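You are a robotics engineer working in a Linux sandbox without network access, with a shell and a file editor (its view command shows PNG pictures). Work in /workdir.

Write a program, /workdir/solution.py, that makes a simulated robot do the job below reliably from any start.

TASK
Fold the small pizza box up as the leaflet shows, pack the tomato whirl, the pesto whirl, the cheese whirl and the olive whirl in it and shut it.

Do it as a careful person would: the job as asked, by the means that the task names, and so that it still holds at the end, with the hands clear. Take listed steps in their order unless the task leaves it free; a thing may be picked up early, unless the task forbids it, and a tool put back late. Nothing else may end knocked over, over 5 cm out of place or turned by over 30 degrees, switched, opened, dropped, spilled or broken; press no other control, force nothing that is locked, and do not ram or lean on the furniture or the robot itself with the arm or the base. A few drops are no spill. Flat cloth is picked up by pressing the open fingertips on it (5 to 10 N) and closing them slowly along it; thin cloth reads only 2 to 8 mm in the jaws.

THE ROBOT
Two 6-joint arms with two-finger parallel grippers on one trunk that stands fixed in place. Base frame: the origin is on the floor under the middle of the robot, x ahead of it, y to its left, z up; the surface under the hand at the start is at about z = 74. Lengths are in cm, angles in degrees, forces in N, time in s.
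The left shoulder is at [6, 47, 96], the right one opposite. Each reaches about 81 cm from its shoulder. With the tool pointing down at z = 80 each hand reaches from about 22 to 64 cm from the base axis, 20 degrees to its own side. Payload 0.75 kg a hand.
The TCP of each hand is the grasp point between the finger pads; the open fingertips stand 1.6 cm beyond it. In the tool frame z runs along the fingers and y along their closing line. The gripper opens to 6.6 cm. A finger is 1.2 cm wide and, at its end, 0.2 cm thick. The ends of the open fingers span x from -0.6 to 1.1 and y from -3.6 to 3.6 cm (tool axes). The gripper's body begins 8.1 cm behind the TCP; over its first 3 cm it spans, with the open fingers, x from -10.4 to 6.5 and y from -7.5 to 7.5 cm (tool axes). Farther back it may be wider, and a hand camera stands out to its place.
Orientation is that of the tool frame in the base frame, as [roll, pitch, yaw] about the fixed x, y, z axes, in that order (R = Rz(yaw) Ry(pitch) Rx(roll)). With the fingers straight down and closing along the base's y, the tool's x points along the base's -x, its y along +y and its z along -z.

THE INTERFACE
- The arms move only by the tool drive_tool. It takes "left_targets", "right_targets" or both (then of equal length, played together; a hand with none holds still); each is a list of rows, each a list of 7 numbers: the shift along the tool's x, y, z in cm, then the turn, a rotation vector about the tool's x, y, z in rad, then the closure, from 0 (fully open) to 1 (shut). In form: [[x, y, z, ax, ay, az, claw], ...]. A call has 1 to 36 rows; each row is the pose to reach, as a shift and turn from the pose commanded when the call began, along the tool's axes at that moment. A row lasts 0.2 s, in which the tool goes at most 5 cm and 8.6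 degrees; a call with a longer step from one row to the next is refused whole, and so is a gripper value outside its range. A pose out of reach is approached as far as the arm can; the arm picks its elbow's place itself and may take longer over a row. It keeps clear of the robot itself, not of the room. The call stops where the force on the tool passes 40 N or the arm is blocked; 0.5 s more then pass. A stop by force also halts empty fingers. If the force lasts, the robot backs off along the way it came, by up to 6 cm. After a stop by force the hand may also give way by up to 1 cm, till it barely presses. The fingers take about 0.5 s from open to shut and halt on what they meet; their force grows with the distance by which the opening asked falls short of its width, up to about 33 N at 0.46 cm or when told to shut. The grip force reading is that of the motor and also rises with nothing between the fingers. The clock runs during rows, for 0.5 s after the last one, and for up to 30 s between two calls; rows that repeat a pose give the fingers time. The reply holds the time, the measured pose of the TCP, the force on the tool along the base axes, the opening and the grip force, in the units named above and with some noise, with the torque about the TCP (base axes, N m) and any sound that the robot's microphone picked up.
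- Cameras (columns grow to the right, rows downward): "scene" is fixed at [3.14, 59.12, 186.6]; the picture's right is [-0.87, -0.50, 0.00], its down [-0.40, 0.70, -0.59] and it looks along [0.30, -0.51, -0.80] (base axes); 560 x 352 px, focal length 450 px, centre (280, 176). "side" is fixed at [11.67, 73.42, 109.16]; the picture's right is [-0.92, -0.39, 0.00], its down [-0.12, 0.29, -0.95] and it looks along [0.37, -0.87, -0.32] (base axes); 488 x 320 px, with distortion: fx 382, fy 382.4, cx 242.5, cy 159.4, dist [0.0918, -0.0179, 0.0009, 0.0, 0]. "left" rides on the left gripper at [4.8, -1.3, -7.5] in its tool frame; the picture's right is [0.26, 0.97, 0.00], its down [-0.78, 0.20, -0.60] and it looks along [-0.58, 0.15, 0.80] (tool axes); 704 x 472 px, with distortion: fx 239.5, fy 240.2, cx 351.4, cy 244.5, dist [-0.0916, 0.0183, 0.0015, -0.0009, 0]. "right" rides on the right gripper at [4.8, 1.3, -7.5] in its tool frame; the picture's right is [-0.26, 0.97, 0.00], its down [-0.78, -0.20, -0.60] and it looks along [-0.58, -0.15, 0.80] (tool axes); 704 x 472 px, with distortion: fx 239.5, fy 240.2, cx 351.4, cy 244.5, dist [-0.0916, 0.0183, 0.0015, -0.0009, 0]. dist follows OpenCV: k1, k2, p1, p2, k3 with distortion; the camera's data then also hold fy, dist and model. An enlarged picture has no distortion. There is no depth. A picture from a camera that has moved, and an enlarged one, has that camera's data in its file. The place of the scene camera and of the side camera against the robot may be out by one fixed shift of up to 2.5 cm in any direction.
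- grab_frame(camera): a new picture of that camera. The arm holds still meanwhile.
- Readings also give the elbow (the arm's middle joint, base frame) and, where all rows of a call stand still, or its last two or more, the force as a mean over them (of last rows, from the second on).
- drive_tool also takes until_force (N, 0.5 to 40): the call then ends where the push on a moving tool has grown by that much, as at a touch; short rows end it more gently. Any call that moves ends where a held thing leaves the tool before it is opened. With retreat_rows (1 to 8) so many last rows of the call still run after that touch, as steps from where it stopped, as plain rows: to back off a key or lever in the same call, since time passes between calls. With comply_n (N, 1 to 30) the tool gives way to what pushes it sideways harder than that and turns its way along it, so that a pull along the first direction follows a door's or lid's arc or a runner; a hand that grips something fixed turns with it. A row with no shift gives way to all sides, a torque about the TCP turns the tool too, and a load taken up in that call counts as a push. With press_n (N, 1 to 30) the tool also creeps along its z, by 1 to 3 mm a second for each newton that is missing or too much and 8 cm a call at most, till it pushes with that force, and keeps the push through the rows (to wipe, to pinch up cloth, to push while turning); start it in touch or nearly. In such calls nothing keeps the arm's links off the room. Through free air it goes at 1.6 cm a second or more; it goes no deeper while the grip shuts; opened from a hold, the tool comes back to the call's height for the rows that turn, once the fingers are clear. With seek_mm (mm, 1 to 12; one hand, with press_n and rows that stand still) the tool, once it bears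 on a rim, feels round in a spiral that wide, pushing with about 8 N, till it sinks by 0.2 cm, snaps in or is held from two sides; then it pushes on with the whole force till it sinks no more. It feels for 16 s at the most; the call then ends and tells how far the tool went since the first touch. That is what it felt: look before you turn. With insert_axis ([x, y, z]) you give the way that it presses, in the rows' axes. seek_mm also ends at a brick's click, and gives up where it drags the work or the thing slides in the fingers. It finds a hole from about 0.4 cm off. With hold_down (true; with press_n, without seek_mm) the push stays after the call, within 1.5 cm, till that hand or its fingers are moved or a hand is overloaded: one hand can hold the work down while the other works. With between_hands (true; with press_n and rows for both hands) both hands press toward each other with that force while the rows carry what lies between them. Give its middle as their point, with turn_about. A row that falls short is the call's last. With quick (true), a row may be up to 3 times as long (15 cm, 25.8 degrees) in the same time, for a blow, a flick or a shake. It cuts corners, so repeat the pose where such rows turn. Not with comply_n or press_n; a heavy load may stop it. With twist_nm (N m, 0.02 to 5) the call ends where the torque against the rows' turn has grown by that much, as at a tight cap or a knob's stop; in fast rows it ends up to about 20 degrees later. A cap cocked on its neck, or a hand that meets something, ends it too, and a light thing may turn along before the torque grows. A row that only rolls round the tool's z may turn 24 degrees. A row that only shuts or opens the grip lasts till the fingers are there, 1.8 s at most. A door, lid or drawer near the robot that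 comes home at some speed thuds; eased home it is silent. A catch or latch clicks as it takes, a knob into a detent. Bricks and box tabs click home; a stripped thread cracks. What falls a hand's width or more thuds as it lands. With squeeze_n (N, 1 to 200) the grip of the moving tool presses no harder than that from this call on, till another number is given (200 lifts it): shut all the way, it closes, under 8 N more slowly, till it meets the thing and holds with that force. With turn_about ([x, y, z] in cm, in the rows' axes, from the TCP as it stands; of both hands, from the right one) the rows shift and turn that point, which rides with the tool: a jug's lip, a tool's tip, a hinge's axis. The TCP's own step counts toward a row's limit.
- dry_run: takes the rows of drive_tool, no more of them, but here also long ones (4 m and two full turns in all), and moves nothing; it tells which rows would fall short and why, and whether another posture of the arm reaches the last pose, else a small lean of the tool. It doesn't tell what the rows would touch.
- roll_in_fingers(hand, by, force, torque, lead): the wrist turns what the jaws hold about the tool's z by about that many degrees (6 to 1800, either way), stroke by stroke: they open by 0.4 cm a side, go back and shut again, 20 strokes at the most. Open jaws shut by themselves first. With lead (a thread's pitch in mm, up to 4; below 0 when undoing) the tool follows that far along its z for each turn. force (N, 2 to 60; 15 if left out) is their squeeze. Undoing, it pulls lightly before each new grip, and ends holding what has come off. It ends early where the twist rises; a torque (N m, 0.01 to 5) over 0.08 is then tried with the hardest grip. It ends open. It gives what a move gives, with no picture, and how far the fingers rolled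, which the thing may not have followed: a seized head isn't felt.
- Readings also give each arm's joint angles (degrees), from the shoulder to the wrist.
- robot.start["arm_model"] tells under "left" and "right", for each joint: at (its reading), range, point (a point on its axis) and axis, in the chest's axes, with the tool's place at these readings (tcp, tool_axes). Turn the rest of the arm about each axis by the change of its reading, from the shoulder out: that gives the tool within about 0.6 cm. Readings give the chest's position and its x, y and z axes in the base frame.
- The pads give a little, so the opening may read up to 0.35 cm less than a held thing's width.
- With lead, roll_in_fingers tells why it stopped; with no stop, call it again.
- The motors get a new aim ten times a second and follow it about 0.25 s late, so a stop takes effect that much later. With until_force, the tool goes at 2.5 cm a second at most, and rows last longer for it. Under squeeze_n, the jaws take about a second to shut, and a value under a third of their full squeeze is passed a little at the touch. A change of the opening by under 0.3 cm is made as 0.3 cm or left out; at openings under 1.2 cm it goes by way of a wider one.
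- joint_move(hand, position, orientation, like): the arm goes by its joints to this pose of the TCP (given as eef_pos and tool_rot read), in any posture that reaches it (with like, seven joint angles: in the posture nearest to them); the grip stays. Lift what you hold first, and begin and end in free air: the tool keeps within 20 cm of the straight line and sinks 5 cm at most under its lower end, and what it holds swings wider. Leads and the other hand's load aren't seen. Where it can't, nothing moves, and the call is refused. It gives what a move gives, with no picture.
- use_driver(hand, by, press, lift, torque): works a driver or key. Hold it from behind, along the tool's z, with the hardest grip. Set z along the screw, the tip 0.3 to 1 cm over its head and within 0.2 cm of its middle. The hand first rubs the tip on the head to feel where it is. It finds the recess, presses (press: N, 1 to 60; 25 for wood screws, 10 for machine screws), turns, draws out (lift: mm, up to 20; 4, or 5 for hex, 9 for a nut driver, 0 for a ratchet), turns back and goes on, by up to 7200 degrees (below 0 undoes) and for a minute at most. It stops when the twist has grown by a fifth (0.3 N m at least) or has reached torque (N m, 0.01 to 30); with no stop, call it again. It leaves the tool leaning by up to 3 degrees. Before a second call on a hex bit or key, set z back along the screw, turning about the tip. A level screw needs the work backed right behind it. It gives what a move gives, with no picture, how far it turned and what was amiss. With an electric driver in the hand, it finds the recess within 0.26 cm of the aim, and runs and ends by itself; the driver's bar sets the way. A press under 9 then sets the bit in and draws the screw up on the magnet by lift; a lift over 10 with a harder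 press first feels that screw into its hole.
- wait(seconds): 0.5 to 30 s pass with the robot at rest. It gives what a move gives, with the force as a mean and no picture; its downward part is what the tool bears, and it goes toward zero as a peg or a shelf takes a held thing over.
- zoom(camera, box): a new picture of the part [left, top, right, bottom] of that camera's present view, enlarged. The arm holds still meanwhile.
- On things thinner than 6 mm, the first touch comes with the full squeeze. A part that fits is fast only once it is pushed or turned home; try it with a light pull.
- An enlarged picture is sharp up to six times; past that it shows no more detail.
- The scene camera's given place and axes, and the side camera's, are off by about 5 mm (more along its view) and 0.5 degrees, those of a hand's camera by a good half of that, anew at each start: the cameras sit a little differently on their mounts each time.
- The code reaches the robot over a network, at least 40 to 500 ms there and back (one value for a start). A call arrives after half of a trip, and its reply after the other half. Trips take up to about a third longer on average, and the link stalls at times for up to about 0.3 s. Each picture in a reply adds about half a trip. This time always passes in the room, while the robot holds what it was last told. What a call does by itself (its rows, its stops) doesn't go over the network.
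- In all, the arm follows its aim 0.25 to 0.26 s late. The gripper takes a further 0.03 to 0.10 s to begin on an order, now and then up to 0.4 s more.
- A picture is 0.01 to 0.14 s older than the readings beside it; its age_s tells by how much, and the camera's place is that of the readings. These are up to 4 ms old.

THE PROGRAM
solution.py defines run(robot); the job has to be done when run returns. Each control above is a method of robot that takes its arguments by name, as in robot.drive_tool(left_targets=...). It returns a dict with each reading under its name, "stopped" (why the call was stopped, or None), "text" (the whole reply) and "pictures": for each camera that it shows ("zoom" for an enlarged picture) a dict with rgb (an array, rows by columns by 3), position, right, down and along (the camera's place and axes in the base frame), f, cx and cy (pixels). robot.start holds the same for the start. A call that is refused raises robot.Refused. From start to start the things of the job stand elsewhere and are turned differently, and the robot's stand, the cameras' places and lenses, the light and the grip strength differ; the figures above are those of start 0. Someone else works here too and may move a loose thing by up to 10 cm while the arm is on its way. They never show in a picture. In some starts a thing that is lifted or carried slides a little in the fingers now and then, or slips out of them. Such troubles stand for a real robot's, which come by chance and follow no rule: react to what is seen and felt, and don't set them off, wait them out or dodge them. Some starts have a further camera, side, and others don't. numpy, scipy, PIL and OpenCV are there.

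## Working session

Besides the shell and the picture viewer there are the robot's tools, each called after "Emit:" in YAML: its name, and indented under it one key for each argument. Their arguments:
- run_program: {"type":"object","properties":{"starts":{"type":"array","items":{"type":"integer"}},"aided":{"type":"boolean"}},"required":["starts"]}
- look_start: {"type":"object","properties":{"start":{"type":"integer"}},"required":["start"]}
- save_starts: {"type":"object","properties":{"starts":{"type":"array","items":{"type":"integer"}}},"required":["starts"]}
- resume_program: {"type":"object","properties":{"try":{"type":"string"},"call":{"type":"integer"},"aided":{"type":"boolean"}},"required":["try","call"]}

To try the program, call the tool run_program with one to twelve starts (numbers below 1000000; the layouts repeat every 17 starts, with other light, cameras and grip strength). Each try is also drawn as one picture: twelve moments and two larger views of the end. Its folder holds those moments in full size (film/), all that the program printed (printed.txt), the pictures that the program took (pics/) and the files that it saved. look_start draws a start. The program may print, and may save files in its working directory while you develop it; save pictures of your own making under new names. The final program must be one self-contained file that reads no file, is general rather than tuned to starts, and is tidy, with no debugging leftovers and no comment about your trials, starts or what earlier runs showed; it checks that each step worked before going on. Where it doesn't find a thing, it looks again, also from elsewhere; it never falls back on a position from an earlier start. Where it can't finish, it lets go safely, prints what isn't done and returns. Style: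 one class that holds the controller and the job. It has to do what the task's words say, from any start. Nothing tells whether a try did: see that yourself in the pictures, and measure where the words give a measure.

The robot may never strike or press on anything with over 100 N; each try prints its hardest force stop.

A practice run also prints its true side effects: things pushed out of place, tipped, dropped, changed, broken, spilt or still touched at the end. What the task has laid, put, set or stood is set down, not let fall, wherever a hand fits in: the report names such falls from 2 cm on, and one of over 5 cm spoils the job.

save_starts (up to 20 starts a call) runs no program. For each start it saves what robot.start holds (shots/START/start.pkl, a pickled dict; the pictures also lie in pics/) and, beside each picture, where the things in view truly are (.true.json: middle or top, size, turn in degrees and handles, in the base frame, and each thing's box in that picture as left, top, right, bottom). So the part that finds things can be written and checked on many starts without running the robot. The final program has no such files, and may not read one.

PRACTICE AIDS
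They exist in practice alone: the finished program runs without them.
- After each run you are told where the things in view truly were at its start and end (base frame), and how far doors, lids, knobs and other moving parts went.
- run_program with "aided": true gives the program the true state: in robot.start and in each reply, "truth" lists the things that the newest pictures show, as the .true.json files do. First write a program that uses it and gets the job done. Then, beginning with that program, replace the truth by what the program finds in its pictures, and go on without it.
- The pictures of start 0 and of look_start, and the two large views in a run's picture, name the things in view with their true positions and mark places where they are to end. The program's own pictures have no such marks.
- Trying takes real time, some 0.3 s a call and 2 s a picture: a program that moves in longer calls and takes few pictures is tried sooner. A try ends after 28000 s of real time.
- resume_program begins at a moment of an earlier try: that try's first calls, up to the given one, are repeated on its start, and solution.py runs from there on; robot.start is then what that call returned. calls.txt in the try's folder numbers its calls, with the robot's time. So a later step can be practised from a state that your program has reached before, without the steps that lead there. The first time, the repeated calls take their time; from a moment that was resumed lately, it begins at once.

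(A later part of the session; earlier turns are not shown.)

```bash
cd /workdir && ls && cat solution.py | head -40 && cat build.sh go && wc -l p*.py job.py
```

```text
__pycache__
an.py
an2.py
an3.py
build.sh
dev.py
e1.py
e2.py
e3.py
e4.py
e5.py
ed.py
ev.py
fl
go
gx
job.py
jumps.py
lg
lg2
mont.py
old
outl.npy
p0_head.py
p1_arm.py
p2_box.py
p3_see.py
p4_job.py
p5_pack.py
p9_tail.py
pics
ps.py
rl
runs
shots
sm
solution.py
st
start0
t1.py
t2.py
t3.py
t4.py
t5.py
wv.py
import sys
sys.path.insert(0,'/workdir')
from e5 import *
@guard
def run(robot):
    d=Dev(robot,'091_start33/s6.pkl'); one(d,draw3,'right',50); d.save('x')
cd /workdir; cat p0_head.py p1_arm.py p2_box.py p3_see.py p4_job.py p5_pack.py p9_tail.py > job.py
#!/bin/sh
# ./go a b [run/state] : write a dev solution that does steps a..b
cd /workdir; sh build.sh; python3 -c "import dev" || exit 1
cat > solution.py <<E
import sys
sys.path.insert(0,'/workdir')
from dev import *
@guard
def run(robot):
    d=Dev(robot${3:+,'$3.pkl'})
    $4
    d.do($1,$2)
E
[ -n "$3" ] && python3 -c "import pickle;print('call',pickle.load(open('/workdir/runs/$3.pkl','rb'))['calls'])"
true
   117 p0_head.py
   223 p1_arm.py
    99 p2_box.py
   367 p3_see.py
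   682 p4_job.py
   225 p5_pack.py
     3 p9_tail.py
    21 ps.py
  1716 job.py
  3453 total
```

```bash
cd /workdir && cat e5.py && cat an.py && sed -n 1,280p p4_job.py
```

```text
from dev import *
import json
def draw(g):
    U=g.uniform; L=lambda a,b:float(np.exp(U(np.log(a),np.log(b))))
    return dict(pre=U(.1,1.2),skim=U(.85,1.05),r0=U(-3.8,-1.2),ap=float(g.choice([0,1.5,3])),v1=L(.4,1.5),wait=int(g.choice([0,0,2,4])),d=int(g.integers(-3,3)),n=int(g.choice([1,2,3,5])),
      close=U(.6,1.4),v2=L(.4,3),press=U(10,19),sq=L(4,16),yaw=0,lean=0)
def trial(s,job,p,top=6):
    hand=job.hand; p0=p; p=SimpleNamespace(**p)
    s.hover(hand,lambda: s.jaws(job,1.5,0,OPEN,9))
    inside=OPEN-job.width; job.skew=p.yaw
    s.feel_table(job,inside-0.7)
    inward=-s.way(*s.outward[s.index[job.panel]])
    def J(*a,**k):
        g=s.jaws(job,*a,**k); g.frame=s.rot(inward,p.lean)@g.frame; g.tip=g.tip+UP*0.45*abs(np.sin(np.radians(p.lean))); return g
    above=J(inside-0.5,-8,OPEN,1.8); inside+=p.pre; lo=p.r0-p.ap
    landing=[J(inside-0.5-p.pre,-8,OPEN,p.skim,rest=1),J(inside,-8,OPEN,p.skim),J(inside,lo,OPEN,max(CARD,-0.105*lo),p.press)]
    a=np.linspace(lo,p.r0,int(round(p.ap/p.v1))+1)
    b=[p.r0]; 
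    while b[-1]<top: b.append(min(top,b[-1]+(p.v2 if b[-1]<1.5 else max(p.v2,1.5))))
    tilts=np.r_[a,[p.r0]*p.wait,b[1:]]; k0=max(len(a)-1+p.d,0)
    shuts=np.clip((np.arange(len(tilts))-k0+1)/p.n,0,1)
    pinch=[J(inside-shut/4,tilt,OPEN-shut/2,max(CARD,-0.105*tilt),p.press,OPEN-p.close*shut) for tilt,shut in zip(tilts,shuts)]
    s.travel(hand,above,0.2); P=lambda:np.array(s.robot.T[job.panel]['centre'])@inward; x0=P(); r00=s.robot.T[job.panel]['now']
    ok=s.move(hand,*landing,step=0.4,turn=2); x1=P(); F0=s.reading[hand+'_force']; w0=s.opening(hand); T0=s.reading[hand+'_wrist_torque']
    tip,R=s.pose(hand); hs=[float(s.in_box(tip+k*job.outer*3.3*R[:,1])[2]-job.lift) for k in(1,-1)]
    ok=ok and s.move(hand,*pinch,squeeze_n=p.sq); ang=s.robot.T[job.panel]['now']; w=s.opening(hand); F=s.reading[hand+'_force']; g=s.reading[hand+'_grip_force']; x2=P()
    s.let_go(job,inside,top); r=s.robot.T[job.panel]['now']; s.expect(job.panel,0,1); s.disturb(0.5,1)
    return dict(p0,panel=job.panel,ok=int(ok),lift=job.lift,ang=ang,w=w,w0=w0,g=g,rest=r,r00=r00,m1=x1-x0,m2=x2-x1,byaw=s.yaw%360,F0=list(F0),F=list(F),hs=hs,box=list(s.state[12:14]))
def study(s,draw,n=(14,24),seed=None):
    g=np.random.default_rng(int(abs(s.state[12])*1e6)%99991); s.dump=False; out=open('study.jsonl','w',buffering=1); sys.stdout=open('/dev/null','w')
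    sides=[s.job("left",f"{side} side",(8.15*sign,-2),-sign,5.1) for side,sign in SIDES.items()]
    wings=[s.job("right",f"{side} wing",(7.7*sign,24),sign,4.3) for side,sign in SIDES.items()]
    for jobs,home,k in((wings,(38,14),n[1]),(sides,(40,17),n[0])):
        for i in range(k):
            for job in jobs:
                try:
                    s.arrange(home,**{job.hand:s.fold_poses(*jobs)}); print(json.dumps(trial(s,job,draw(g)),default=float),file=out)
                except Stuck as e: print(json.dumps(dict(err=str(e))),file=out); s.withdraw(); s.disturb(2,6,2); s.find_box(48,())
def draw2(g):
    U=g.uniform; L=lambda a,b:float(np.exp(U(np.log(a),np.log(b)))); v=U(.6,1.4); n=int(g.integers(2,7))
    return dict(pre=U(.25,.85),skim=U(.82,1.0),r0=U(-4.8,-3),ap=float(g.choice([0,1.5])),v1=v,wait=0,d=0,n=n,close=U(.9,1.5),v2=v,press=U(14,21),sq=L(8,24),yaw=U(-4,4),lean=U(-6,6))
def draw3(g):
    U=g.uniform; p=dict(pre=U(.4,.7),skim=U(.78,.9),close=U(1.2,1.6),press=U(16,20),sq=U(10,14),yaw=U(-3,3),lean=U(-7,7))
    if g.random()<.5: p.update(r0=U(-3,-2.3),ap=0.,v1=1,v2=U(.7,1.3),wait=3,d=0,n=3)
    else: p.update(r0=U(-4.2,-3.4),ap=0.,v1=1,v2=U(.6,1),wait=0,d=0,n=5)
    return p
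def one(s,draw,side,n):
    g=np.random.default_rng(1); s.dump=False; out=open('study.jsonl','w',buffering=1); sign=SIDES[side]; job=s.job("right",f"{side} wing",(7.7*sign,24),sign,4.3)
    for i in range(n):
        try: s.arrange((38,14),right=s.fold_poses(job)); print(json.dumps(trial(s,job,draw(g)),default=float),file=out)
        except Stuck as e: print(json.dumps(dict(err=str(e))),file=out); s.withdraw(); s.disturb(2,6,2); s.find_box(48,())
import sys,json,glob,numpy as np
np.set_printoptions(suppress=True,precision=2,linewidth=200)
R=[]
for run in sys.argv[1:]:
  for f in sorted(glob.glob(f'runs/{run}_start*/study.jsonl')):
    for l in open(f):
        r=json.loads(l)
        if 'err' in r: continue
        r['start']=int(f.split('start')[1].split('/')[0]); r['p']=''.join(w[0] for w in r['panel'].split()); r['s']=float(r['ang']>8); R.append(r)
R=[r for r in R if r['r00']<2]
if __name__=='__main__':
  P=['rs','ls','rw','lw']
  for st in sorted({r['start'] for r in R}):
    print(st,'  '.join(f"{p} {sum(r['s'] for r in R if r['start']==st and r['p']==p):2.0f}/{sum(1 for r in R if r['start']==st and r['p']==p):2d}" for p in P),' yaw',np.percentile([r['byaw'] for r in R if r['start']==st],[0,50,100]).round())
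  print(np.histogram([r['ang'] for r in R],[-1,1,3,5,8,11,20])[0])
  for k in R[0]:
    if not isinstance(R[0][k],(int,float)) or k in('ang','w','g','rest','s','start'): continue
    x=np.array([r[k] for r in R]); y=np.array([r['s'] for r in R]); u=np.unique(x)
    if len(u)==1: continue
    if len(u)<=8: print(f'{k:6s}',' '.join(f'{v:g}:{y[x==v].mean():.2f}' for v in u))
    else:
        q=np.percentile(x,[0,20,40,60,80,100]); print(f'{k:6s}',' '.join(f'[{a:.2f}]{y[(x>=a)&(x<=b)].mean():.2f}' for a,b in zip(q,q[1:])))
    # ------------------------------------------------------------------ placing the box

    def facing(self, hand):
        """The azimuth from this hand's end of the box toward the other."""
        return self.yaw + (90 if hand == "left" else -90)

    def hover(self, hand, place, shapes=()):
        """Bring the hand over a pose that depends on the box, look, and correct till it is there."""
        for _ in range(4):
            self.travel(hand, place())
            self.look(hand, shapes)
            if np.linalg.norm(place().tip - self.pose(hand)[0]) < 1.5:
                return

    def carried_to(self, places, points):
        """Points that go with the box, were it at each of these places (x, y, yaw)."""
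        x, y, z = self.in_box(np.array(points)).T
        moved = places[:, :1] + 1j * places[:, 1:2] + (x + 1j * y) * np.exp(1j * np.radians(places[:, 2:]))
        return np.stack(np.broadcast_arrays(moved.real, moved.imag, z + self.state[PLACE][2]), -1)

    def off_whirls(self, points):
        """The level distance of each point from the nearest loose whirl."""
        return np.linalg.norm(points[..., None, :2] - self.loose[:, :2], axis=-1).min(-1)

    def slack(self, places, work):
        """For each place of the box, the least room that it and these poses of the hands have to spare."""
        card, level = self.carried_to(places, self.outline()[::6]), self.state[PLACE][2]
        borne = [self.spot(x, y) for x in (-6, 6) for y in (-6, 6)]
        margins = [self.limit - card[..., 0], self.off_whirls(card) - np.where(card[..., 2] > level + 8, 9, 7)]
        for hand, goals in work.items():
            body = self.carried_to(places, np.vstack([goal.tip + (BODY - TIP) @ goal.frame.T for goal in goals]))
            wrists = self.carried_to(places, [goal.tip - HAND * goal.frame[:, 2] for goal in goals])
            reach = np.linalg.norm(wrists - self.arms[hand].points[1], axis=2)
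            margins += [REACH - reach, reach - 28, (body[..., ::2] - PLATFORM).max(2),
                        np.where(body[..., 2] < level + 4, 2 * (self.off_whirls(body) - 6.5), 9)]
            borne += [goal.tip + goal.finger * goal.frame[:, 1] for goal in goals if goal.push.any()]
        beyond = self.carried_to(places, borne)[..., :2] @ self.table[:, :2].T + self.table[:, 2]
        return np.hstack(margins + [-1 - beyond.max(2)]).min(1)

    def walls(self):
        """The walls that stand, so that the box can be taken by them."""
        return [wall for wall in ("front", "right side", "left side") if self.angle(wall) > 60]

    def arrange(self, home, **work):
        """Move the box, if need be, to where the hands can take up these poses; an idle hand is parked."""
        yaws = np.arange(156, 235, 6) if self.walls() else self.yaw
        grid = np.stack(np.meshgrid(np.arange(28, 49), np.arange(0, 27), yaws), -1).reshape(-1, 3)
        places = np.vstack([[*self.state[PLACE][:2], self.yaw], grid])
        scores = (np.minimum(self.slack(places, work), 2) - 0.1 * np.linalg.norm(places[:, :2] - home, axis=1)
                  - 0.06 * np.abs(self.wrap(places[:, 2] - 180)))
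        best = places[scores.argmax()]
        if scores[0] < scores.max() - 1 and not self.is_at(best):
            self.park("right")
            self.bring(best)
        for hand in HANDS:
            if hand not in work:
                self.park(hand)

    def is_at(self, place):
        turned = abs(self.wrap(place[2] - self.yaw)) > 5 and self.walls()
        return np.linalg.norm(place[:2] - self.state[PLACE][:2]) < 1.5 and not turned

    def bring(self, place):
        """Slide the box to a place (x, y, yaw): by a wall if one stands, else under the fingertips."""
        ends = np.array([[*self.state[PLACE][:2], self.yaw], place])
        wall = max(self.walls(), default=None,
                   key=lambda wall: min(self.slack(ends, {"left": [self.on_wall(wall, 0)]}).sum(), 0) + (wall == "front"))
        for _ in range(2 if wall else 7):
            self.hover("left", lambda: self.on_wall(wall, OPEN, 12) if wall else self.on_base(8))
            if self.is_at(place):
                return
            shift = np.r_[place[:2] - self.state[PLACE][:2], 0]
            if wall:
                self.pull(wall, shift, self.wrap(place[2] - self.yaw))
            else:
                self.drag(shift * min(1.4, 8 / np.linalg.norm(shift)))
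        self.look("left")

    def on_base(self, height, press=0.0):
        return self.goal(self.spot(0, 0, height), self.pointing(self.facing("left")), OPEN, -press * UP)

    def drag(self, shift):
        """Press the left fingertips on the base and slide it; it follows them only in part."""
        self.settle("left", self.on_base(1.2))
        self.go("left", self.on_base(CARD), self.on_base(CARD, 10), step=0.5)
        self.state[PLACE] += shift
        self.move("left", self.on_base(CARD, 10), step=0.7)
        self.lift("left", 8)
        self.state[PLACE] -= 0.35 * shift
        self.disturb(0.5 + 0.2 * np.linalg.norm(shift), 3)

    def on_wall(self, wall, gap, height=2.5):
        """The left hand's jaws round the finished front wall or a side wall."""
        if wall == "front":
            return self.goal(self.spot(0, -8.28, height), self.pointing(self.yaw + 180), gap)
        out = SIDES[wall.split()[0]] * (8.15 + 3 / np.tan(np.radians(self.angle(wall))))
        return self.goal(self.spot(out, -2, height), self.pointing(self.facing("left")), gap)

    def pull(self, wall, shift, turn):
        """Take a wall in the left hand's jaws and slide the box by it."""
        self.settle("left", self.on_wall(wall, 3.5, 6.5))
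        self.go("left", self.on_wall(wall, 3.5), step=1)
        self.go("left", self.goal(gap=0), hold=4, squeeze_n=10)
        goals = []
        for _ in range(6):
            self.state[PLACE] += shift / 6
            self.state[TURN] += turn / 6 * UP
            goals.append(self.on_wall(wall, 0))
        self.disturb(0.5 + 0.05 * np.linalg.norm(shift), 3 + 0.1 * abs(turn))
        self.go("left", *goals, step=1, turn=3, hold=2)
        self.go("left", self.on_wall(wall, 3.5), self.goal(rest=2), self.on_wall(wall, OPEN, 12), squeeze_n=200)

    def pinning(self, hand, y, height=CARD, press=0.0, rest=0):
        frame = self.pointing(self.yaw + 90, 30, self.facing(hand))
        return self.goal(self.spot(0, y, height), frame, OPEN, -press * UP, rest=rest)

    def pin(self, hand, y):
        """Hold the blank down on its middle line with the open fingertips."""
        self.hover(hand, lambda: self.pinning(hand, y, 10))
        self.settle(hand, self.pinning(hand, y, 1.5))
        self.go(hand, self.pinning(hand, y, press=1, rest=2), self.pinning(hand, y, press=12), step=0.5)

    # ------------------------------------------------------------------ sides, wings and flap

    @staticmethod
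    def job(hand, panel, at, outer, width=0.0):
        """A hand at work on a panel: the place on its crease, which finger is outside, and the panel's width."""
        return SimpleNamespace(hand=hand, panel=panel, at=at, outer=outer, width=width, lift=0.0, skew=0.0, press=15)

    def jaws(self, job, inside, roll, width, height=CARD, press=0.0, gap=None, rest=0):
        """The hand astride a crease: one fingertip this far inside it, and rolled about that tip."""
        inward = -self.way(*self.outward[self.index[job.panel]])
        toward = np.degrees(np.arctan2(inward[1], inward[0])) + job.skew
        across = -inward * np.cos(np.radians(roll)) + UP * np.sin(np.radians(roll))
        tip = self.spot(*job.at, height + job.lift) + inside * inward + width / 2 * across
        return self.goal(tip, self.pointing(toward + 90 * job.outer, -roll, toward), width if gap is None else gap,
                         -press * UP, -job.outer * width / 2 * (roll > -4.5), rest)

    def feel_table(self, job, inside):
        """Touch the table with the outer fingertip, to learn its height more exactly than the camera tells."""
        job.lift = 0.0
        touch = self.jaws(job, inside, -9, OPEN, 1.03, 9)
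        touch.finger = job.outer * OPEN / 2
        self.travel(job.hand, self.jaws(job, inside, -9, OPEN, 1.9), 0.2)
        self.go(job.hand, self.jaws(job, inside, -9, OPEN, 1.6), touch, step=0.5, hold=1)
        tip, frame = self.pose(job.hand)
        height = self.in_box(tip + touch.finger * frame[:, 1])[2]
        job.lift = height if -0.4 < height < 0.8 else 0.0

    def span(self, job, inside, angle, roll):
        """The opening at which the outer finger touches the panel."""
        angle, roll, radius = np.radians(angle), np.radians(roll), np.linspace(0, job.width, 60)
        x = -radius * np.cos(angle) - CARD / 2 * np.sin(angle) - inside
        z = radius * np.sin(angle) - CARD / 2 * (1 + np.cos(angle))
        across, up = z * np.sin(roll) - x * np.cos(roll), x * np.sin(roll) + z * np.cos(roll)
        return across[up >= 0].max() if (up >= 0).any() else across[-1]

    def prise(self, job, most):
        """Raise a flat or low panel: pinch its edge against a fingertip on its neighbour and roll the hand."""
        hand, press, angle = job.hand, job.press, np.radians(self.angle(job.panel))
        edge, rise = job.width * np.cos(angle), max(job.width * np.sin(angle) - CARD / 2, 0)
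        inside, flat = OPEN - edge, rise < 0.8
        if flat:
            self.feel_table(job, inside - 0.7)
            above = self.jaws(job, inside - 0.5, -8, OPEN, 1.8)
            inside, roll, widest = inside + 0.9, 14, OPEN - 1.2
            landing = [self.jaws(job, inside - 1.4, -8, OPEN, 0.93, rest=1), self.jaws(job, inside, -8, OPEN, 0.93),
                       self.jaws(job, inside, -5.5, OPEN, 0.56, press)]
            tilts = np.r_[np.linspace(-5.5, 0, 9), np.linspace(1.5, roll, 8)]
            pinch = [self.jaws(job, inside - shut / 4, tilt, OPEN - shut / 2, max(CARD, -0.105 * tilt), press,
                               OPEN - 1.2 * shut) for tilt, shut in zip(tilts, np.interp(tilts, (-4, 0), (0, 1)))]
        else:
            above, roll, widest = self.jaws(job, inside - 0.5, 0, OPEN, 1.6), 0, OPEN
            landing = [self.jaws(job, inside - 0.5, 0, OPEN, 0.6), self.jaws(job, inside, 0, OPEN, 0.6),
                       self.jaws(job, inside, 0, OPEN, press=1, rest=1), self.jaws(job, inside, 0, OPEN, press=press)]
            pinch = [self.jaws(job, inside, 0, OPEN, press=press, gap=OPEN - 2, rest=4)]
        self.travel(hand, above, 0.2)
        held = self.move(hand, *landing, step=0.4, turn=2) and self.move(hand, *pinch, squeeze_n=9)
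        job.press = press if held else max(press - 2, 11)
        width, reached = self.opening(hand), 0
        inside -= (OPEN - width) / 2
        reach = width - edge
        self.arms[hand].gap = min(width - 0.5, widest)
        for rolls in np.linspace(roll, most, 7)[1:].reshape(3, 2):
            if not held or (flat and self.opening(hand) < min(width - 0.45, widest + 0.1)):
                break
            goals = []
            for roll in rolls:
                along = min(rise + reach * np.sin(np.radians(roll)), job.width)
                width = np.sqrt(job.width ** 2 - along ** 2) + reach * np.cos(np.radians(roll))
                goals.append(self.jaws(job, inside, roll, width, press=press, gap=min(width - 0.5, widest)))
            reached = roll + np.degrees(np.arcsin(along / job.width))
            held = self.move(hand, *goals, turn=3, carrying=True)
        self.let_go(job, inside, roll)
        return reached

    def bend(self, job, target, most):
        """Fold a steep panel over: one fingertip holds its neighbour down while the other closes on it."""
        hand, angle = job.hand, self.angle(job.panel)
        inside = min(OPEN - job.width * np.cos(np.radians(angle)) - 0.6, job.width + 0.3)
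        self.travel(hand, self.jaws(job, inside, 0, OPEN, 1.5), 0.2)
        self.go(hand, self.jaws(job, inside, 0, OPEN, press=1, rest=2), self.jaws(job, inside, 0, OPEN, press=12), step=0.5)
        for angles in np.linspace(angle, target, 16).reshape(4, 4):
            rolls = np.clip(0.8 * (angles - max(angle, 65)), 0, most)
            goals = [self.jaws(job, inside, roll, self.span(job, inside, bent, roll), press=np.interp(bent, (80, 130), (12, 18)))
                     for bent, roll in zip(angles, rolls)]
            if not self.move(hand, *goals, turn=4, squeeze_n=200):
                break
        self.let_go(job, inside, rolls[-1])

    def let_go(self, job, inside, roll):
        """Open the jaws about the inner fingertip, so that the panel springs back freely, and lift the hand."""
        self.arms[job.hand].gap = self.opening(job.hand)
        for press in (10, 2, 0):
            if self.move(job.hand, self.jaws(job, inside, 0.6 * roll, OPEN, press=press),
                         self.jaws(job, inside, 0.3 * roll, OPEN, press=0.4 * press),
                         self.jaws(job, inside, 0.1 * roll, OPEN, 0.8), self.jaws(job, inside, 0, OPEN, 7),
                         step=1.5, turn=4, squeeze_n=200):
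                return
        raise Stuck(f"the {job.hand} hand is caught")

    def fold_poses(self, *jobs):
        return [self.jaws(job, inside, roll, OPEN, press=roll > 0) for job in jobs
                for inside, roll in ((OPEN - job.width - 1, -9), (OPEN - job.width, 44), (job.width, 20))]

    def fold(self, job, home, rest, target, most):
        """Crease a panel that lies beside a flat one, in stages, till it stays at about the angle of rest."""
        bends, skews = 0, cycle(SKEWS)
        for tries in range(18):
            self.arrange(home, **{job.hand: self.fold_poses(job)})
            outlook = np.interp(self.angle(job.panel), (35, 70), (1.5, 6))
            self.hover(job.hand, lambda: self.jaws(job, outlook, 0, OPEN, 9))
            if tries and self.angle(job.panel) < 21:
                self.expect(job.panel, 9, 7)
                self.hover(job.hand, lambda: self.jaws(job, 9, 0, OPEN, 9))
            angle = self.angle(job.panel)
            if angle >= rest + 5 - 5 * min(bends, 3):
                return
            if angle > 12:
                job.skew = 0.0
            elif tries and angle < 5:
                job.skew = next(skews)
            if angle < 50:
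                reached = self.prise(job, 41 if angle < 12 else 32 if angle < 22 else 46 if angle < 35 else most)
            else:
                reached = min(target, 135) if angle < 58 else target
                self.bend(job, reached, most)
                bends += reached == target
            self.expect(job.panel, (max(0.6 * reached - 8, angle) + angle) / 2, 15)
            self.disturb()
        raise Stuck(f"the {job.panel} doesn't stay up")

    def fold_sides(self):
        jobs = [self.job("left", f"{side} side", (8.15 * sign, -2), -sign, 5.1) for side, sign in SIDES.items()]
        self.arrange((40, 17), left=self.fold_poses(*jobs))
        here = np.array([[*self.state[PLACE][:2], self.yaw]])
        for job in sorted(jobs, key=lambda job: -min(self.slack(here, {"left": self.fold_poses(job)})[0], 1)):
            self.fold(job, (40, 17), 73, 146, 40)

    def fold_wings(self):
        for side, sign in SIDES.items():
            self.fold(self.job("right", f"{side} wing", (7.7 * sign, 24), sign, 4.3), (38, 14), 86, 172, 30)

    def fold_flap(self):
        self.fold(self.job("right", "flap", (0, 30.05), -1, 4.3), (38, 14), 40, 125, 30)

    # ------------------------------------------------------------------ the ears

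    def fork(self, side, end, flip, angle, gap, lift=0.0, wall=86):
        """The jaws round an ear from above, with the ear and its side wall at these angles."""
        name, y = f"{side} {end} ear", 12.6 if end == "back" else -12.6
        point = self.placed(name, (SIDES[side] * 10.6, y), {name: angle, f"{side} side": wall})[0]
        across = flip * self.placed(name, (0, 0), {name: angle, f"{side} side": 90})[1][:, 2]
        return self.goal(point + lift * UP, np.c_[np.cross(UP, across), across, -UP], gap)

    def fold_ear(self, side, end, target):
        """Take an ear between the left hand's fingers and turn it well past square."""
        name, rest = f"{side} {end} ear", 0.6 * (target - 12)
        flip = min((1, -1), key=lambda flip: self.strain(
            "left", [self.fork(side, end, flip, angle, 0) for angle in (0, 50, 100, 150)]))
```

Emit:
resume_program:
  try: "091_start33"
  call: 505
  aided: true

```text
start 33: the program ran to its end; ended at 2035 s after 571 calls; force stops 2, the hardest at 40 N; side effects: none; picture: runs/094_start33/film.png
truly, at the start (base frame, cm): small pizza box middle [35.6, 9.7, 74.1], turned 173.0 degrees; tomato whirl middle [31.8, -39.0, 75.5], turned -69.0 degrees; small pizza box inside top [35.6, 9.5, 74.3], turned 173.0 degrees; pesto whirl middle [34.8, -47.0, 75.5], turned 1.0 degrees; cheese whirl middle [39.8, -35.9, 75.5], turned 71.0 degrees; olive whirl middle [42.9, -44.0, 75.5], turned 141.0 degrees; small pizza box back wall middle [34.2, -1.5, 74.1], turned to -0.0 degrees (shut 90.0, open 0.0); small pizza box right back ear middle [23.6, -0.1, 74.1], turned to 0.0 degrees (shut 90.0, open 0.0); small pizza box lid middle [32.8, -12.1, 74.1], turned to 0.0 degrees (shut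 90.0, open 0.0); small pizza box right lid wing middle [23.2, -11.2, 74.1], turned to 0.0 degrees (shut 90.0, open 0.0); small baking tray middle [37.3, -41.5, 74.5], turned -69.0 degrees; small pizza box right side middle [24.9, 11.0, 74.1], turned to -0.0 degrees (shut 90.0, open 0.0); small pizza box lid flap middle [31.6, -22.2, 74.1], turned to 0.0 degrees (shut 90.0, open 0.0); small pizza box left back ear middle [44.8, -2.8, 74.1], turned to 0.0 degrees (shut 90.0, open 0.0); small pizza box left lid wing middle [42.4, -13.6, 74.1], turned to 0.0 degrees (shut 90.0, open 0.0); small pizza box left side middle [46.2, 8.3, 74.1], turned to -0.0 degrees (shut 90.0, open 0.0)
truly, at the end (base frame, cm): small pizza box middle [41.9, 13.9, 74.2], turned -175.0 degrees; tomato whirl middle [31.8, -39.0, 75.5], turned -69.0 degrees; small pizza box inside top [41.9, 13.7, 74.3], turned -175.0 degrees; pesto whirl middle [34.8, -47.0, 75.5], turned 1.0 degrees; cheese whirl middle [39.8, -35.9, 75.5], turned 71.0 degrees; olive whirl middle [42.9, -44.0, 75.5], turned 141.0 degrees; small pizza box right lid wing middle [34.3, -9.2, 74.2], turned to 0.1 degrees (shut 90.0, open 0.0); small pizza box lid middle [43.9, -8.0, 74.1], turned to 0.0 degrees (shut 90.0, open 0.0); small pizza box lid flap middle [44.8, -18.2, 74.2], turned to 0.4 degrees (shut 90.0, open 0.0); small pizza box right back ear middle [37.3, 5.4, 76.8], turned to 96.2 degrees (shut 90.0, open 0.0); small pizza box back wall middle [42.9, 2.7, 74.2], turned to -0.0 degrees (shut 90.0, open 0.0); small pizza box left lid wing middle [53.6, -7.4, 74.2], turned to 0.7 degrees (shut 90.0, open 0.0); small pizza box left back ear middle [48.0, 6.4, 76.8], turned to 96.3 degrees (shut 90.0, open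 0.0); small pizza box wall top middle [41.2, 22.2, 79.3], turned to 85.4 degrees (shut 90.0, open 0.0); small pizza box right side middle [33.8, 13.1, 76.7], turned to 88.9 degrees (shut 90.0, open 0.0); small pizza box right front ear middle [35.9, 21.7, 76.8], turned to 89.6 degrees (shut 90.0, open 0.0)
truly, parts that move: small pizza box back wall turns from 90 (shut) to 0 (open) degrees: -0 at the start, -0.7 to 1.9 on the way, -0 at the end; small pizza box right back ear turns from 90 (shut) to 0 (open) degrees: 0 at the start, -5.3 to 172 on the way, 96.2 at the end; small pizza box lid turns from 90 (shut) to 0 (open) degrees: 0 at the start, -0.1 to 1.5 on the way, 0 at the end; small pizza box right lid wing turns from 90 (shut) to 0 (open) degrees: 0 at the start, 0 to 13.9 on the way, 0.1 at the end; small pizza box right side turns from 90 (shut) to 0 (open) degrees: -0 at the start, -0 to 137.3 on the way, 88.9 at the end; small pizza box lid flap turns from 90 (shut) to 0 (open) degrees: 0 at the start, 0 to 0.4 on the way, 0.4 at the end; small pizza box left back ear turns from 90 (shut) to 0 (open) degrees: 0 at the start, -13.1 to 172 on the way, 96.3 at the end; small pizza box left lid wing turns from 90 (shut) to 0 (open) degrees: 0 at the start, 0 to 0.8 on the way, 0.7 at the end
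```

```bash
cd /workdir && cat p5_pack.py p0_head.py
```

```text
    # ------------------------------------------------------------------ packing

    def bearing(self, point):
        """The azimuth of a point from the right shoulder."""
        return np.degrees(np.arctan2(*(point - self.arms["right"].points[0])[1::-1]))

    def leaning(self, tip, toward, lean, gap=None):
        """The hand leant toward an azimuth, with level jaws and its camera underneath."""
        return self.goal(tip, self.pointing(toward, lean, toward), gap)

    def lean_for(self, tip, toward):
        """The smallest lean at which the right hand reaches a point with room to spare."""
        for lean in range(0, 55, 5):
            wrist = tip - HAND * self.pointing(toward, lean, toward)[:, 2]
            if np.linalg.norm(wrist - self.arms["right"].points[1]) < REACH - 1:
                break
        return lean

    def clearance(self, goal):
        """How far the gripper's body stays from the box in a pose; below zero where they might meet."""
        card = (self.outline() - goal.tip) @ goal.frame + TIP
        return np.maximum(BODY.min(0) - 20 * UP - card, card - BODY.max(0)).max(1).min()

    def finger_room(self, goal, others):
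        """How far the open fingers stay from the walls and from other whirls when they come down to a pose."""
        card = self.outline()
        card, room = card[card[:, 2] > self.state[PLACE][2] + 1.5], []
        for side in (1, -1):
            for back in (0, 2, 4, 6):
                finger = goal.tip + goal.frame @ [0, side * (3.45 + 0.2 * back), -back]
                apart = np.maximum(finger - card, [-99, -99, 0])
                room.append(np.linalg.norm(apart, axis=1).min() - 0.5 - 0.3 * back)
                room += [np.linalg.norm((finger - whirl.top)[:2]) - WHIRL_RADIUS - 0.5 for whirl in others if not back]
        return min(room)

    def is_packed(self, whirl):
        return np.abs(self.in_box(whirl.top)[:2]).max() < 7

    def off_places(self, whirls):
        """The distance of each whirl from each place in the box."""
        return np.linalg.norm(np.reshape([self.in_box(whirl.top)[:2] for whirl in whirls], (-1, 1, 2)) - PLACES, axis=2)

    def loose_whirls(self, count):
        """Look from one place after another till this many whirls are seen outside the box."""
        found = []
        for x, y in ([] if self.loose is None else [self.loose.mean(0)[:2] - [3, 0]]) + [(40, -34), (50, -20), (46, -6), (32, -22)]:
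            seen = self.whirls(self.overlook("right", x, y), (x + 4, y), 26)
            found += [whirl for whirl in seen if not self.is_packed(whirl)
                      and all(np.linalg.norm(whirl.top - other.top) > 4.5 for other in found)]
            if len(found) >= count:
                break
        if not found:
            raise Stuck("no whirl is to be seen")
        return sorted(found, key=lambda whirl: -whirl.score)[:count]

    def find_whirls(self):
        self.loose = np.array([whirl.top for whirl in self.loose_whirls(len(PLACES))])

    def packed_whirls(self):
        """Look into the box from above."""
        self.travel("right", self.leaning(self.spot(2, 2, 15), self.yaw + ENTRY, 15, OPEN), 2)
        view = self.take("right")
        if not self.locate(view):
            raise Stuck("the box isn't where it was expected")
        packed = [whirl for whirl in self.whirls(view, self.spot(0, 0), 10) if self.is_packed(whirl)]
        if self.dropped and packed:
            self.find_raised(packed, view, self.way(4, -7))
        return packed

    def carry(self, *goals, **options):
        held = self.move("right", *goals, carrying=True, **options) and self.opening("right") > 4.2
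        self.dropped |= not held
        return held

    def pick(self, top, toward, lean):
        """Take up the whirl that was seen here. False if it isn't in the jaws afterwards."""
        for _ in range(4):
            self.travel("right", self.leaning(top + 6 * UP, toward, lean, OPEN), 0.4)
            view = self.take("right")
            whirl = min(self.whirls(view, top, 12), key=lambda seen: np.linalg.norm(seen.top - top), default=None)
            if whirl is None or np.linalg.norm((whirl.top - top)[:2]) > 4:
                return False
            if self.dropped:
                jaws = self.pose("right")[1][:, 1]
                self.find_raised([whirl], view, 6 * jaws * np.sign(jaws @ self.way(0, self.in_box(top)[1] - 18)))
            expected, top = top, whirl.top
            if np.linalg.norm(top - expected) < 1.5:
                break
        grip = self.leaning(top - 1.6 * UP, toward, lean)
        self.settle("right", self.leaning(top + 1.2 * UP, toward, lean))
        self.go("right", grip, step=0.8)
        self.go("right", self.goal(gap=0), hold=7, squeeze_n=4)
        ring = np.array([self.rot(UP, angle) @ [WHIRL_RADIUS + 0.4, 0, 0] for angle in range(0, 360, 30)])
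        self.arms["right"].held = np.vstack([ring + 1.9 * UP, ring - 0.9 * UP]) @ grip.frame + TIP
        return 4.4 < self.opening("right") < 5.7 and self.carry(self.goal(top + 2.6 * UP))

    def set_down(self, goal):
        """Lower the whirl in the jaws to this pose, let go and rise."""
        self.carry(self.goal(goal.tip + 1.6 * UP, goal.frame), goal, step=0.8, hold=1)
        self.arms["right"].gap = self.opening("right")
        self.go("right", self.goal(gap=6.1, rest=3), self.goal(goal.tip + 2.6 * UP), self.goal(goal.tip + 11 * UP, gap=OPEN),
                step=1.5)

    def put(self, place, lean):
        """Carry the whirl in the jaws low round the lid, and set it down at a place in the box."""
        def at(x, y, height):
            return self.leaning(self.spot(x, y, height), self.yaw + ENTRY, lean)

        tip, frame = self.pose("right")
        (x, y, z), wide = self.in_box(tip), -16 - 7 * np.sin(np.radians(lean))
        corners = [(x, 39), (wide, 39)] if y > 8 and x > -9 else [(wide, y)] if y > 8 else []
        path = [self.goal(tip, frame), *[self.goal(self.spot(*corner, z), frame) for corner in corners[:1]],
                *[at(*corner, z) for corner in corners]]
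        path += [at(wide, 4, z), at(wide, 4, 7.5), at(-4, place[1], 7.5)] if corners else [at(x, y, 7.5)]
        self.disturb(0.5, 1.5)
        if not self.carry(*path):
            return
        for _ in range(3):
            above = at(*place, 7.5)
            if not self.carry(above):
                return
            if not self.locate(self.take("right")):
                if self.carry(*path[::-1]):
                    self.set_down(self.goal(tip - 4.2 * UP, frame))
                raise Stuck("the box isn't where it was expected")
            if np.linalg.norm(at(*place, 7.5).tip - above.tip) < 1.5:
                break
        self.settle("right", at(*place, 6.5))
        self.set_down(at(*place, 0.9))
        self.disturb(0.3, 1)

    def fetch(self, top, others, place):
        """Move a whirl to a place in the box, with the hand at the same lean at both ends."""
        def merit(turn, lean):
            grip = self.leaning(top - 1.6 * UP, turn, lean)
            room = min(self.clearance(grip), 2.5) + 3 * min(self.finger_room(grip, others), 0.8)
            return room - abs(self.wrap(turn - entry)) / 90 - lean / 20

        entry, radial = self.yaw + ENTRY, self.bearing(top)
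        least = max(self.lean_for(self.spot(*place, 6.5), entry), self.lean_for(top + 3 * UP, radial))
        ways = [(turn, lean) for turn in radial + np.arange(-90, 91, 15) for lean in range(least, max(least, 25) + 6, 5)
                if self.lean_for(top + 3 * UP, turn) <= lean]
        turn, lean = max(ways, key=lambda way: merit(*way))
        try:
            if self.pick(top, turn, lean):
                self.put(place, lean)
        finally:
            self.arms["right"].held = None

    def astray(self, packed):
        """A whirl in the box that lies on another one or takes up two places, if there is any."""
        off, raised = self.off_places(packed), [whirl for whirl in packed if whirl.raised]
        if not raised and len(packed) < (off < 5).any(0).sum():
            return packed[off.min(1).argmax()]
        return max(raised, key=lambda whirl: whirl.top[2], default=None)

    def pack(self):
        """Pack the tomato, the pesto, the cheese and the olive whirl, told apart by their colours."""
        order = [lambda whirl: -whirl.red, lambda whirl: whirl.red + 0.4 * whirl.light] + 2 * [lambda whirl: -whirl.light]
        for _ in range(10):
            self.arrange((35, 6), right=[self.leaning(self.spot(*place, 6.5), self.yaw + ENTRY, lean)
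                                         for place, lean in zip(PLACES, (25, 25, 25, 35))])
            packed = self.packed_whirls()
            whirl, loose = self.astray(packed), []
            if whirl is None:
                if len(packed) >= len(PLACES):
                    return
                loose = self.loose_whirls(len(PLACES) - len(packed))
                whirl = min(loose, key=order[len(packed)])
            room = self.off_places([other for other in packed if other is not whirl or other.raised]).min(0, initial=5)
            self.fetch(whirl.top, [other for other in packed + loose if other is not whirl], PLACES[room.argmax()])
        raise Stuck("the whirls aren't all in the box")

    # ------------------------------------------------------------------ the job

    def steps_of_job(self):
        """Each step: what it does, how, and the creases and shapes that are in doubt if it goes wrong."""
        def both(part):
            return [f"{side} {part}" for side in SIDES]

        return [("find the blank and the whirls", self.find_things, [], ()),
                ("fold up the sides", self.fold_sides, both("side"), ()),
                ("fold in the front ears", lambda: self.fold_ears("front"), both("front ear"), ()),
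                ("raise the front wall", self.stand_front, [], SHAPES[:5]),
                ("fold in the back ears", lambda: self.fold_ears("back"), both("back ear"), ()),
                ("roll the front wall in", self.roll_front, both("side") + both("back ear"), SHAPES[3:]),
                ("square the back ears", self.square_ears, both("back ear"), ()),
                ("fold the wings", self.fold_wings, both("wing"), ()),
                ("fold the flap", self.fold_flap, ["flap"], ()),
                ("raise the back wall", self.stand_back, ["back"], ()),
                ("pack the whirls", self.pack, [], ()),
                ("shut the lid", self.shut, [], LIDS)]

    def withdraw(self):
        """Let go with both hands and take them away from the box."""
        for hand in HANDS:
            with suppress(Stuck, self.robot.Refused):
                self.back_off(hand)
        for hand in HANDS:
            with suppress(Stuck, self.robot.Refused):
                self.park(hand)

    def attempt(self, name, step, creases, shapes):
        """Do a step; after trouble let go, find the box again and go on from what is seen."""
        for retry in range(4):
            try:
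                if retry:
                    for crease in creases:
                        self.expect(crease, self.angle(crease), 20)
                    self.disturb(2, 6, 2)
                    self.find_box(48, shapes)
                step()
                return True
            except (Stuck, self.robot.Refused) as trouble:
                print(f"Trying to {name}: {trouble}.")
                self.withdraw()
        return False

    def run(self):
        steps = self.steps_of_job()
        while steps and self.attempt(*steps[0]):
            steps.pop(0)
        self.withdraw()
        print("Not done: " + "; ".join(step[0] for step in steps) + "." if steps else "The box is packed and shut.")

"""Fold the small pizza box as its leaflet shows, pack the four whirls in it and shut it.

Lengths are in cm, angles in degrees and forces in N. The box frame has its origin under the
middle of the base, x toward the right side wall, y toward the lid and z up.
"""
import re
from contextlib import suppress
from itertools import cycle
from types import SimpleNamespace

import cv2
import numpy as np
from scipy.spatial import ConvexHull
from scipy.spatial.transform import Rotation

HANDS = ("left", "right")
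UP = np.array([0.0, 0.0, 1.0])
DOWN = np.diag([-1.0, 1.0, -1.0])

# The gripper and the arm.
OPEN, HAND, REACH = 6.6, 21.6, 58.5
PARKING = {"left": (34, 36, 96), "right": (32, -28, 98)}
TIP = np.array([0.3, 0.0, 1.6])
FINGER = np.array([[1.56, 1.37, -1.4], [0.99, -0.02, 1.6], [-0.01, -0.03, 1.6], [-1.04, 0.23, -1.4]])
BODY = np.array([[0, 7.5, -8.1], [0, -7.5, -8.1], [6.5, 0, -7], [-10.4, 0, -8.1], [-6, 0, -8.1], [0, 0, -8.1]])
PLATFORM = (18.8, 85.5)
JOINTS = [0, 1, 3, 4, 5, 6]
STICTION = np.array([0.16, 1.08, 0.5, 0.18, 0.28, 0.2])
WEIGHT, WEIGHT_BEHIND = 9.5, 18.4
STIFFNESS = np.array([230.0, 205.0, 300.0, 36.0, 108.0, 36.0])

# The blank: name, parent, a point of the crease, the way out from it, and the right half's outline.
CARD = 0.3
SPINE = [
    ("base", None, (0, 0), (0, 1), [(8.15, -8.65), (8.15, 8.65)]),
    ("front", "base", (0, -8.65), (0, -1), [(8.3, -8.65), (8.3, -13.75)]),
    ("top", "front", (0, -13.75), (0, -1), [(7.9, -13.75), (7.9, -14.5)]),
    ("inner", "top", (0, -14.5), (0, -1),
     [(7.9, -14.5), (7.6, -19.5), (6.2, -19.5), (6.1, -19.8), (2.9, -19.8), (2.8, -19.5)]),
    ("back", "base", (0, 8.65), (0, 1), [(8.15, 8.65), (8.15, 13.75)]),
    ("lid", "back", (0, 13.75), (0, 1), [(7.7, 13.75), (7.7, 14.35), (7.7, 29.3), (7.7, 30.05)]),
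    ("flap", "lid", (0, 30.05), (0, 1), [(7.15, 30.05), (6.05, 34.35)]),
]
PAIRS = [
    ("side", "base", (8.15, 0), (1, 0), [(8.15, -8.33), (13.25, -8.33), (13.25, 8.33), (8.15, 8.33)]),
    ("front ear", "side", (10.8, -8.33), (0, -1),
     [(8.44, -8.33), (13.1, -8.33), (13.1, -12.4), (12.1, -14.35), (8.44, -14.35)]),
    ("back ear", "side", (10.8, 8.33), (0, 1),
     [(8.44, 8.33), (13.1, 8.33), (13.1, 12.15), (12.1, 14.15), (8.44, 14.15)]),
    ("wing", "lid", (7.7, 22), (1, 0),
     [(7.7, 14.35), (8.7, 14.6), (9.6, 15.35), (10.8, 16.8), (12, 19.1), (12, 27.75), (7.7, 29.3)]),
]
SLOT = [(2.65, -8.33), (6.35, -8.33), (6.35, -7.87), (2.65, -7.87)]
SIDES = {"right": 1, "left": -1}

# A fingertip lifts a flat panel only if it lies square to the edge: the turns to try where it slips.
SKEWS = (3, -3, 0, 6, -6, 1.5, -1.5)

# The strip that becomes the front wall, and its shapes: flat, curled, raised, half up, sprung open and rolled in.
STRIP = ("front", "top", "inner")
SHAPES = [dict(zip(STRIP, angles)) for angles in
          ((0, 0, 0), (0, 1, 13), (15, 2, 15), (30, 4, 18), (42, 4, 18), (50, 48, 22), (51, 42, 62), (90, 85, 95))]

# The shapes of the back wall and the lid: laid back, sprung open, ajar and shut.
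LIDS = [dict(back=30, lid=0), dict(back=48, lid=15), dict(back=53, lid=35), dict(back=53, lid=55, flap=70),
        dict(back=88, lid=80, flap=95), dict(back=90, lid=92, flap=88)]

# The whirls, the height at which the tray bears them, their places in the box and the way in.
WHIRL_RADIUS, WHIRL_HEIGHT, TRAY = 2.6, 2.2, 0.4
PLACES = [(2.3, 2.5), (-3.9, 2.5), (2.3, -3.7), (-3.9, -3.7)]
ENTRY = -135

# What is estimated: each arm's joint offsets, the box's place and turn, and the angle of each crease.
OFFSETS = {"left": slice(0, 6), "right": slice(6, 12)}
PLACE, TURN, FOLDS = slice(12, 15), slice(15, 18), slice(18, 33)


class Stuck(Exception):
    """A step could not be done."""


class PizzaBoxJob:
    def __init__(self, robot):
        self.robot = robot
        self.reading = robot.start
        self.table, self.loose, self.limit, self.clicks, self.dropped = None, None, 60.5, 0, False
        self.random = np.random.default_rng(0)
        self.state = np.zeros(FOLDS.stop)
        self.state[PLACE], self.state[TURN] = (40, 10, 74), (0, 0, 180)
        self.spread = np.diag(np.r_[[1.5, 1.5, 1.5, 2.5, 3, 3.5] * 2, 30, 30, 0.3, 0.1, 0.1, 90, [0.2] * 15] ** 2)
        self.build_blank()
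        self.arms = {hand: self.build_arm(hand) for hand in HANDS}
        for hand in HANDS:
            self.resume(hand)

    # ------------------------------------------------------------------ geometry

    @staticmethod
    def rot(axis, degrees=1.0):
        return cv2.Rodrigues(np.radians(np.asarray(axis, float) * degrees))[0]

    @staticmethod
    def rotvec(matrix):
        return Rotation.from_matrix(matrix).as_rotvec(degrees=True)

    @staticmethod
    def unit(vector):
        return vector / (np.linalg.norm(vector, axis=-1, keepdims=True) + 1e-9)

    @staticmethod
    def wrap(degrees):
        return (degrees + 180) % 360 - 180

    def pointing(self, yaw, lean=0.0, toward=0.0):
        """Fingers down and turned by yaw, then leant so that the tips point toward an azimuth."""
        return self.rot(self.rot(UP, toward) @ [0, -1, 0], lean) @ self.rot(UP, yaw) @ DOWN
```

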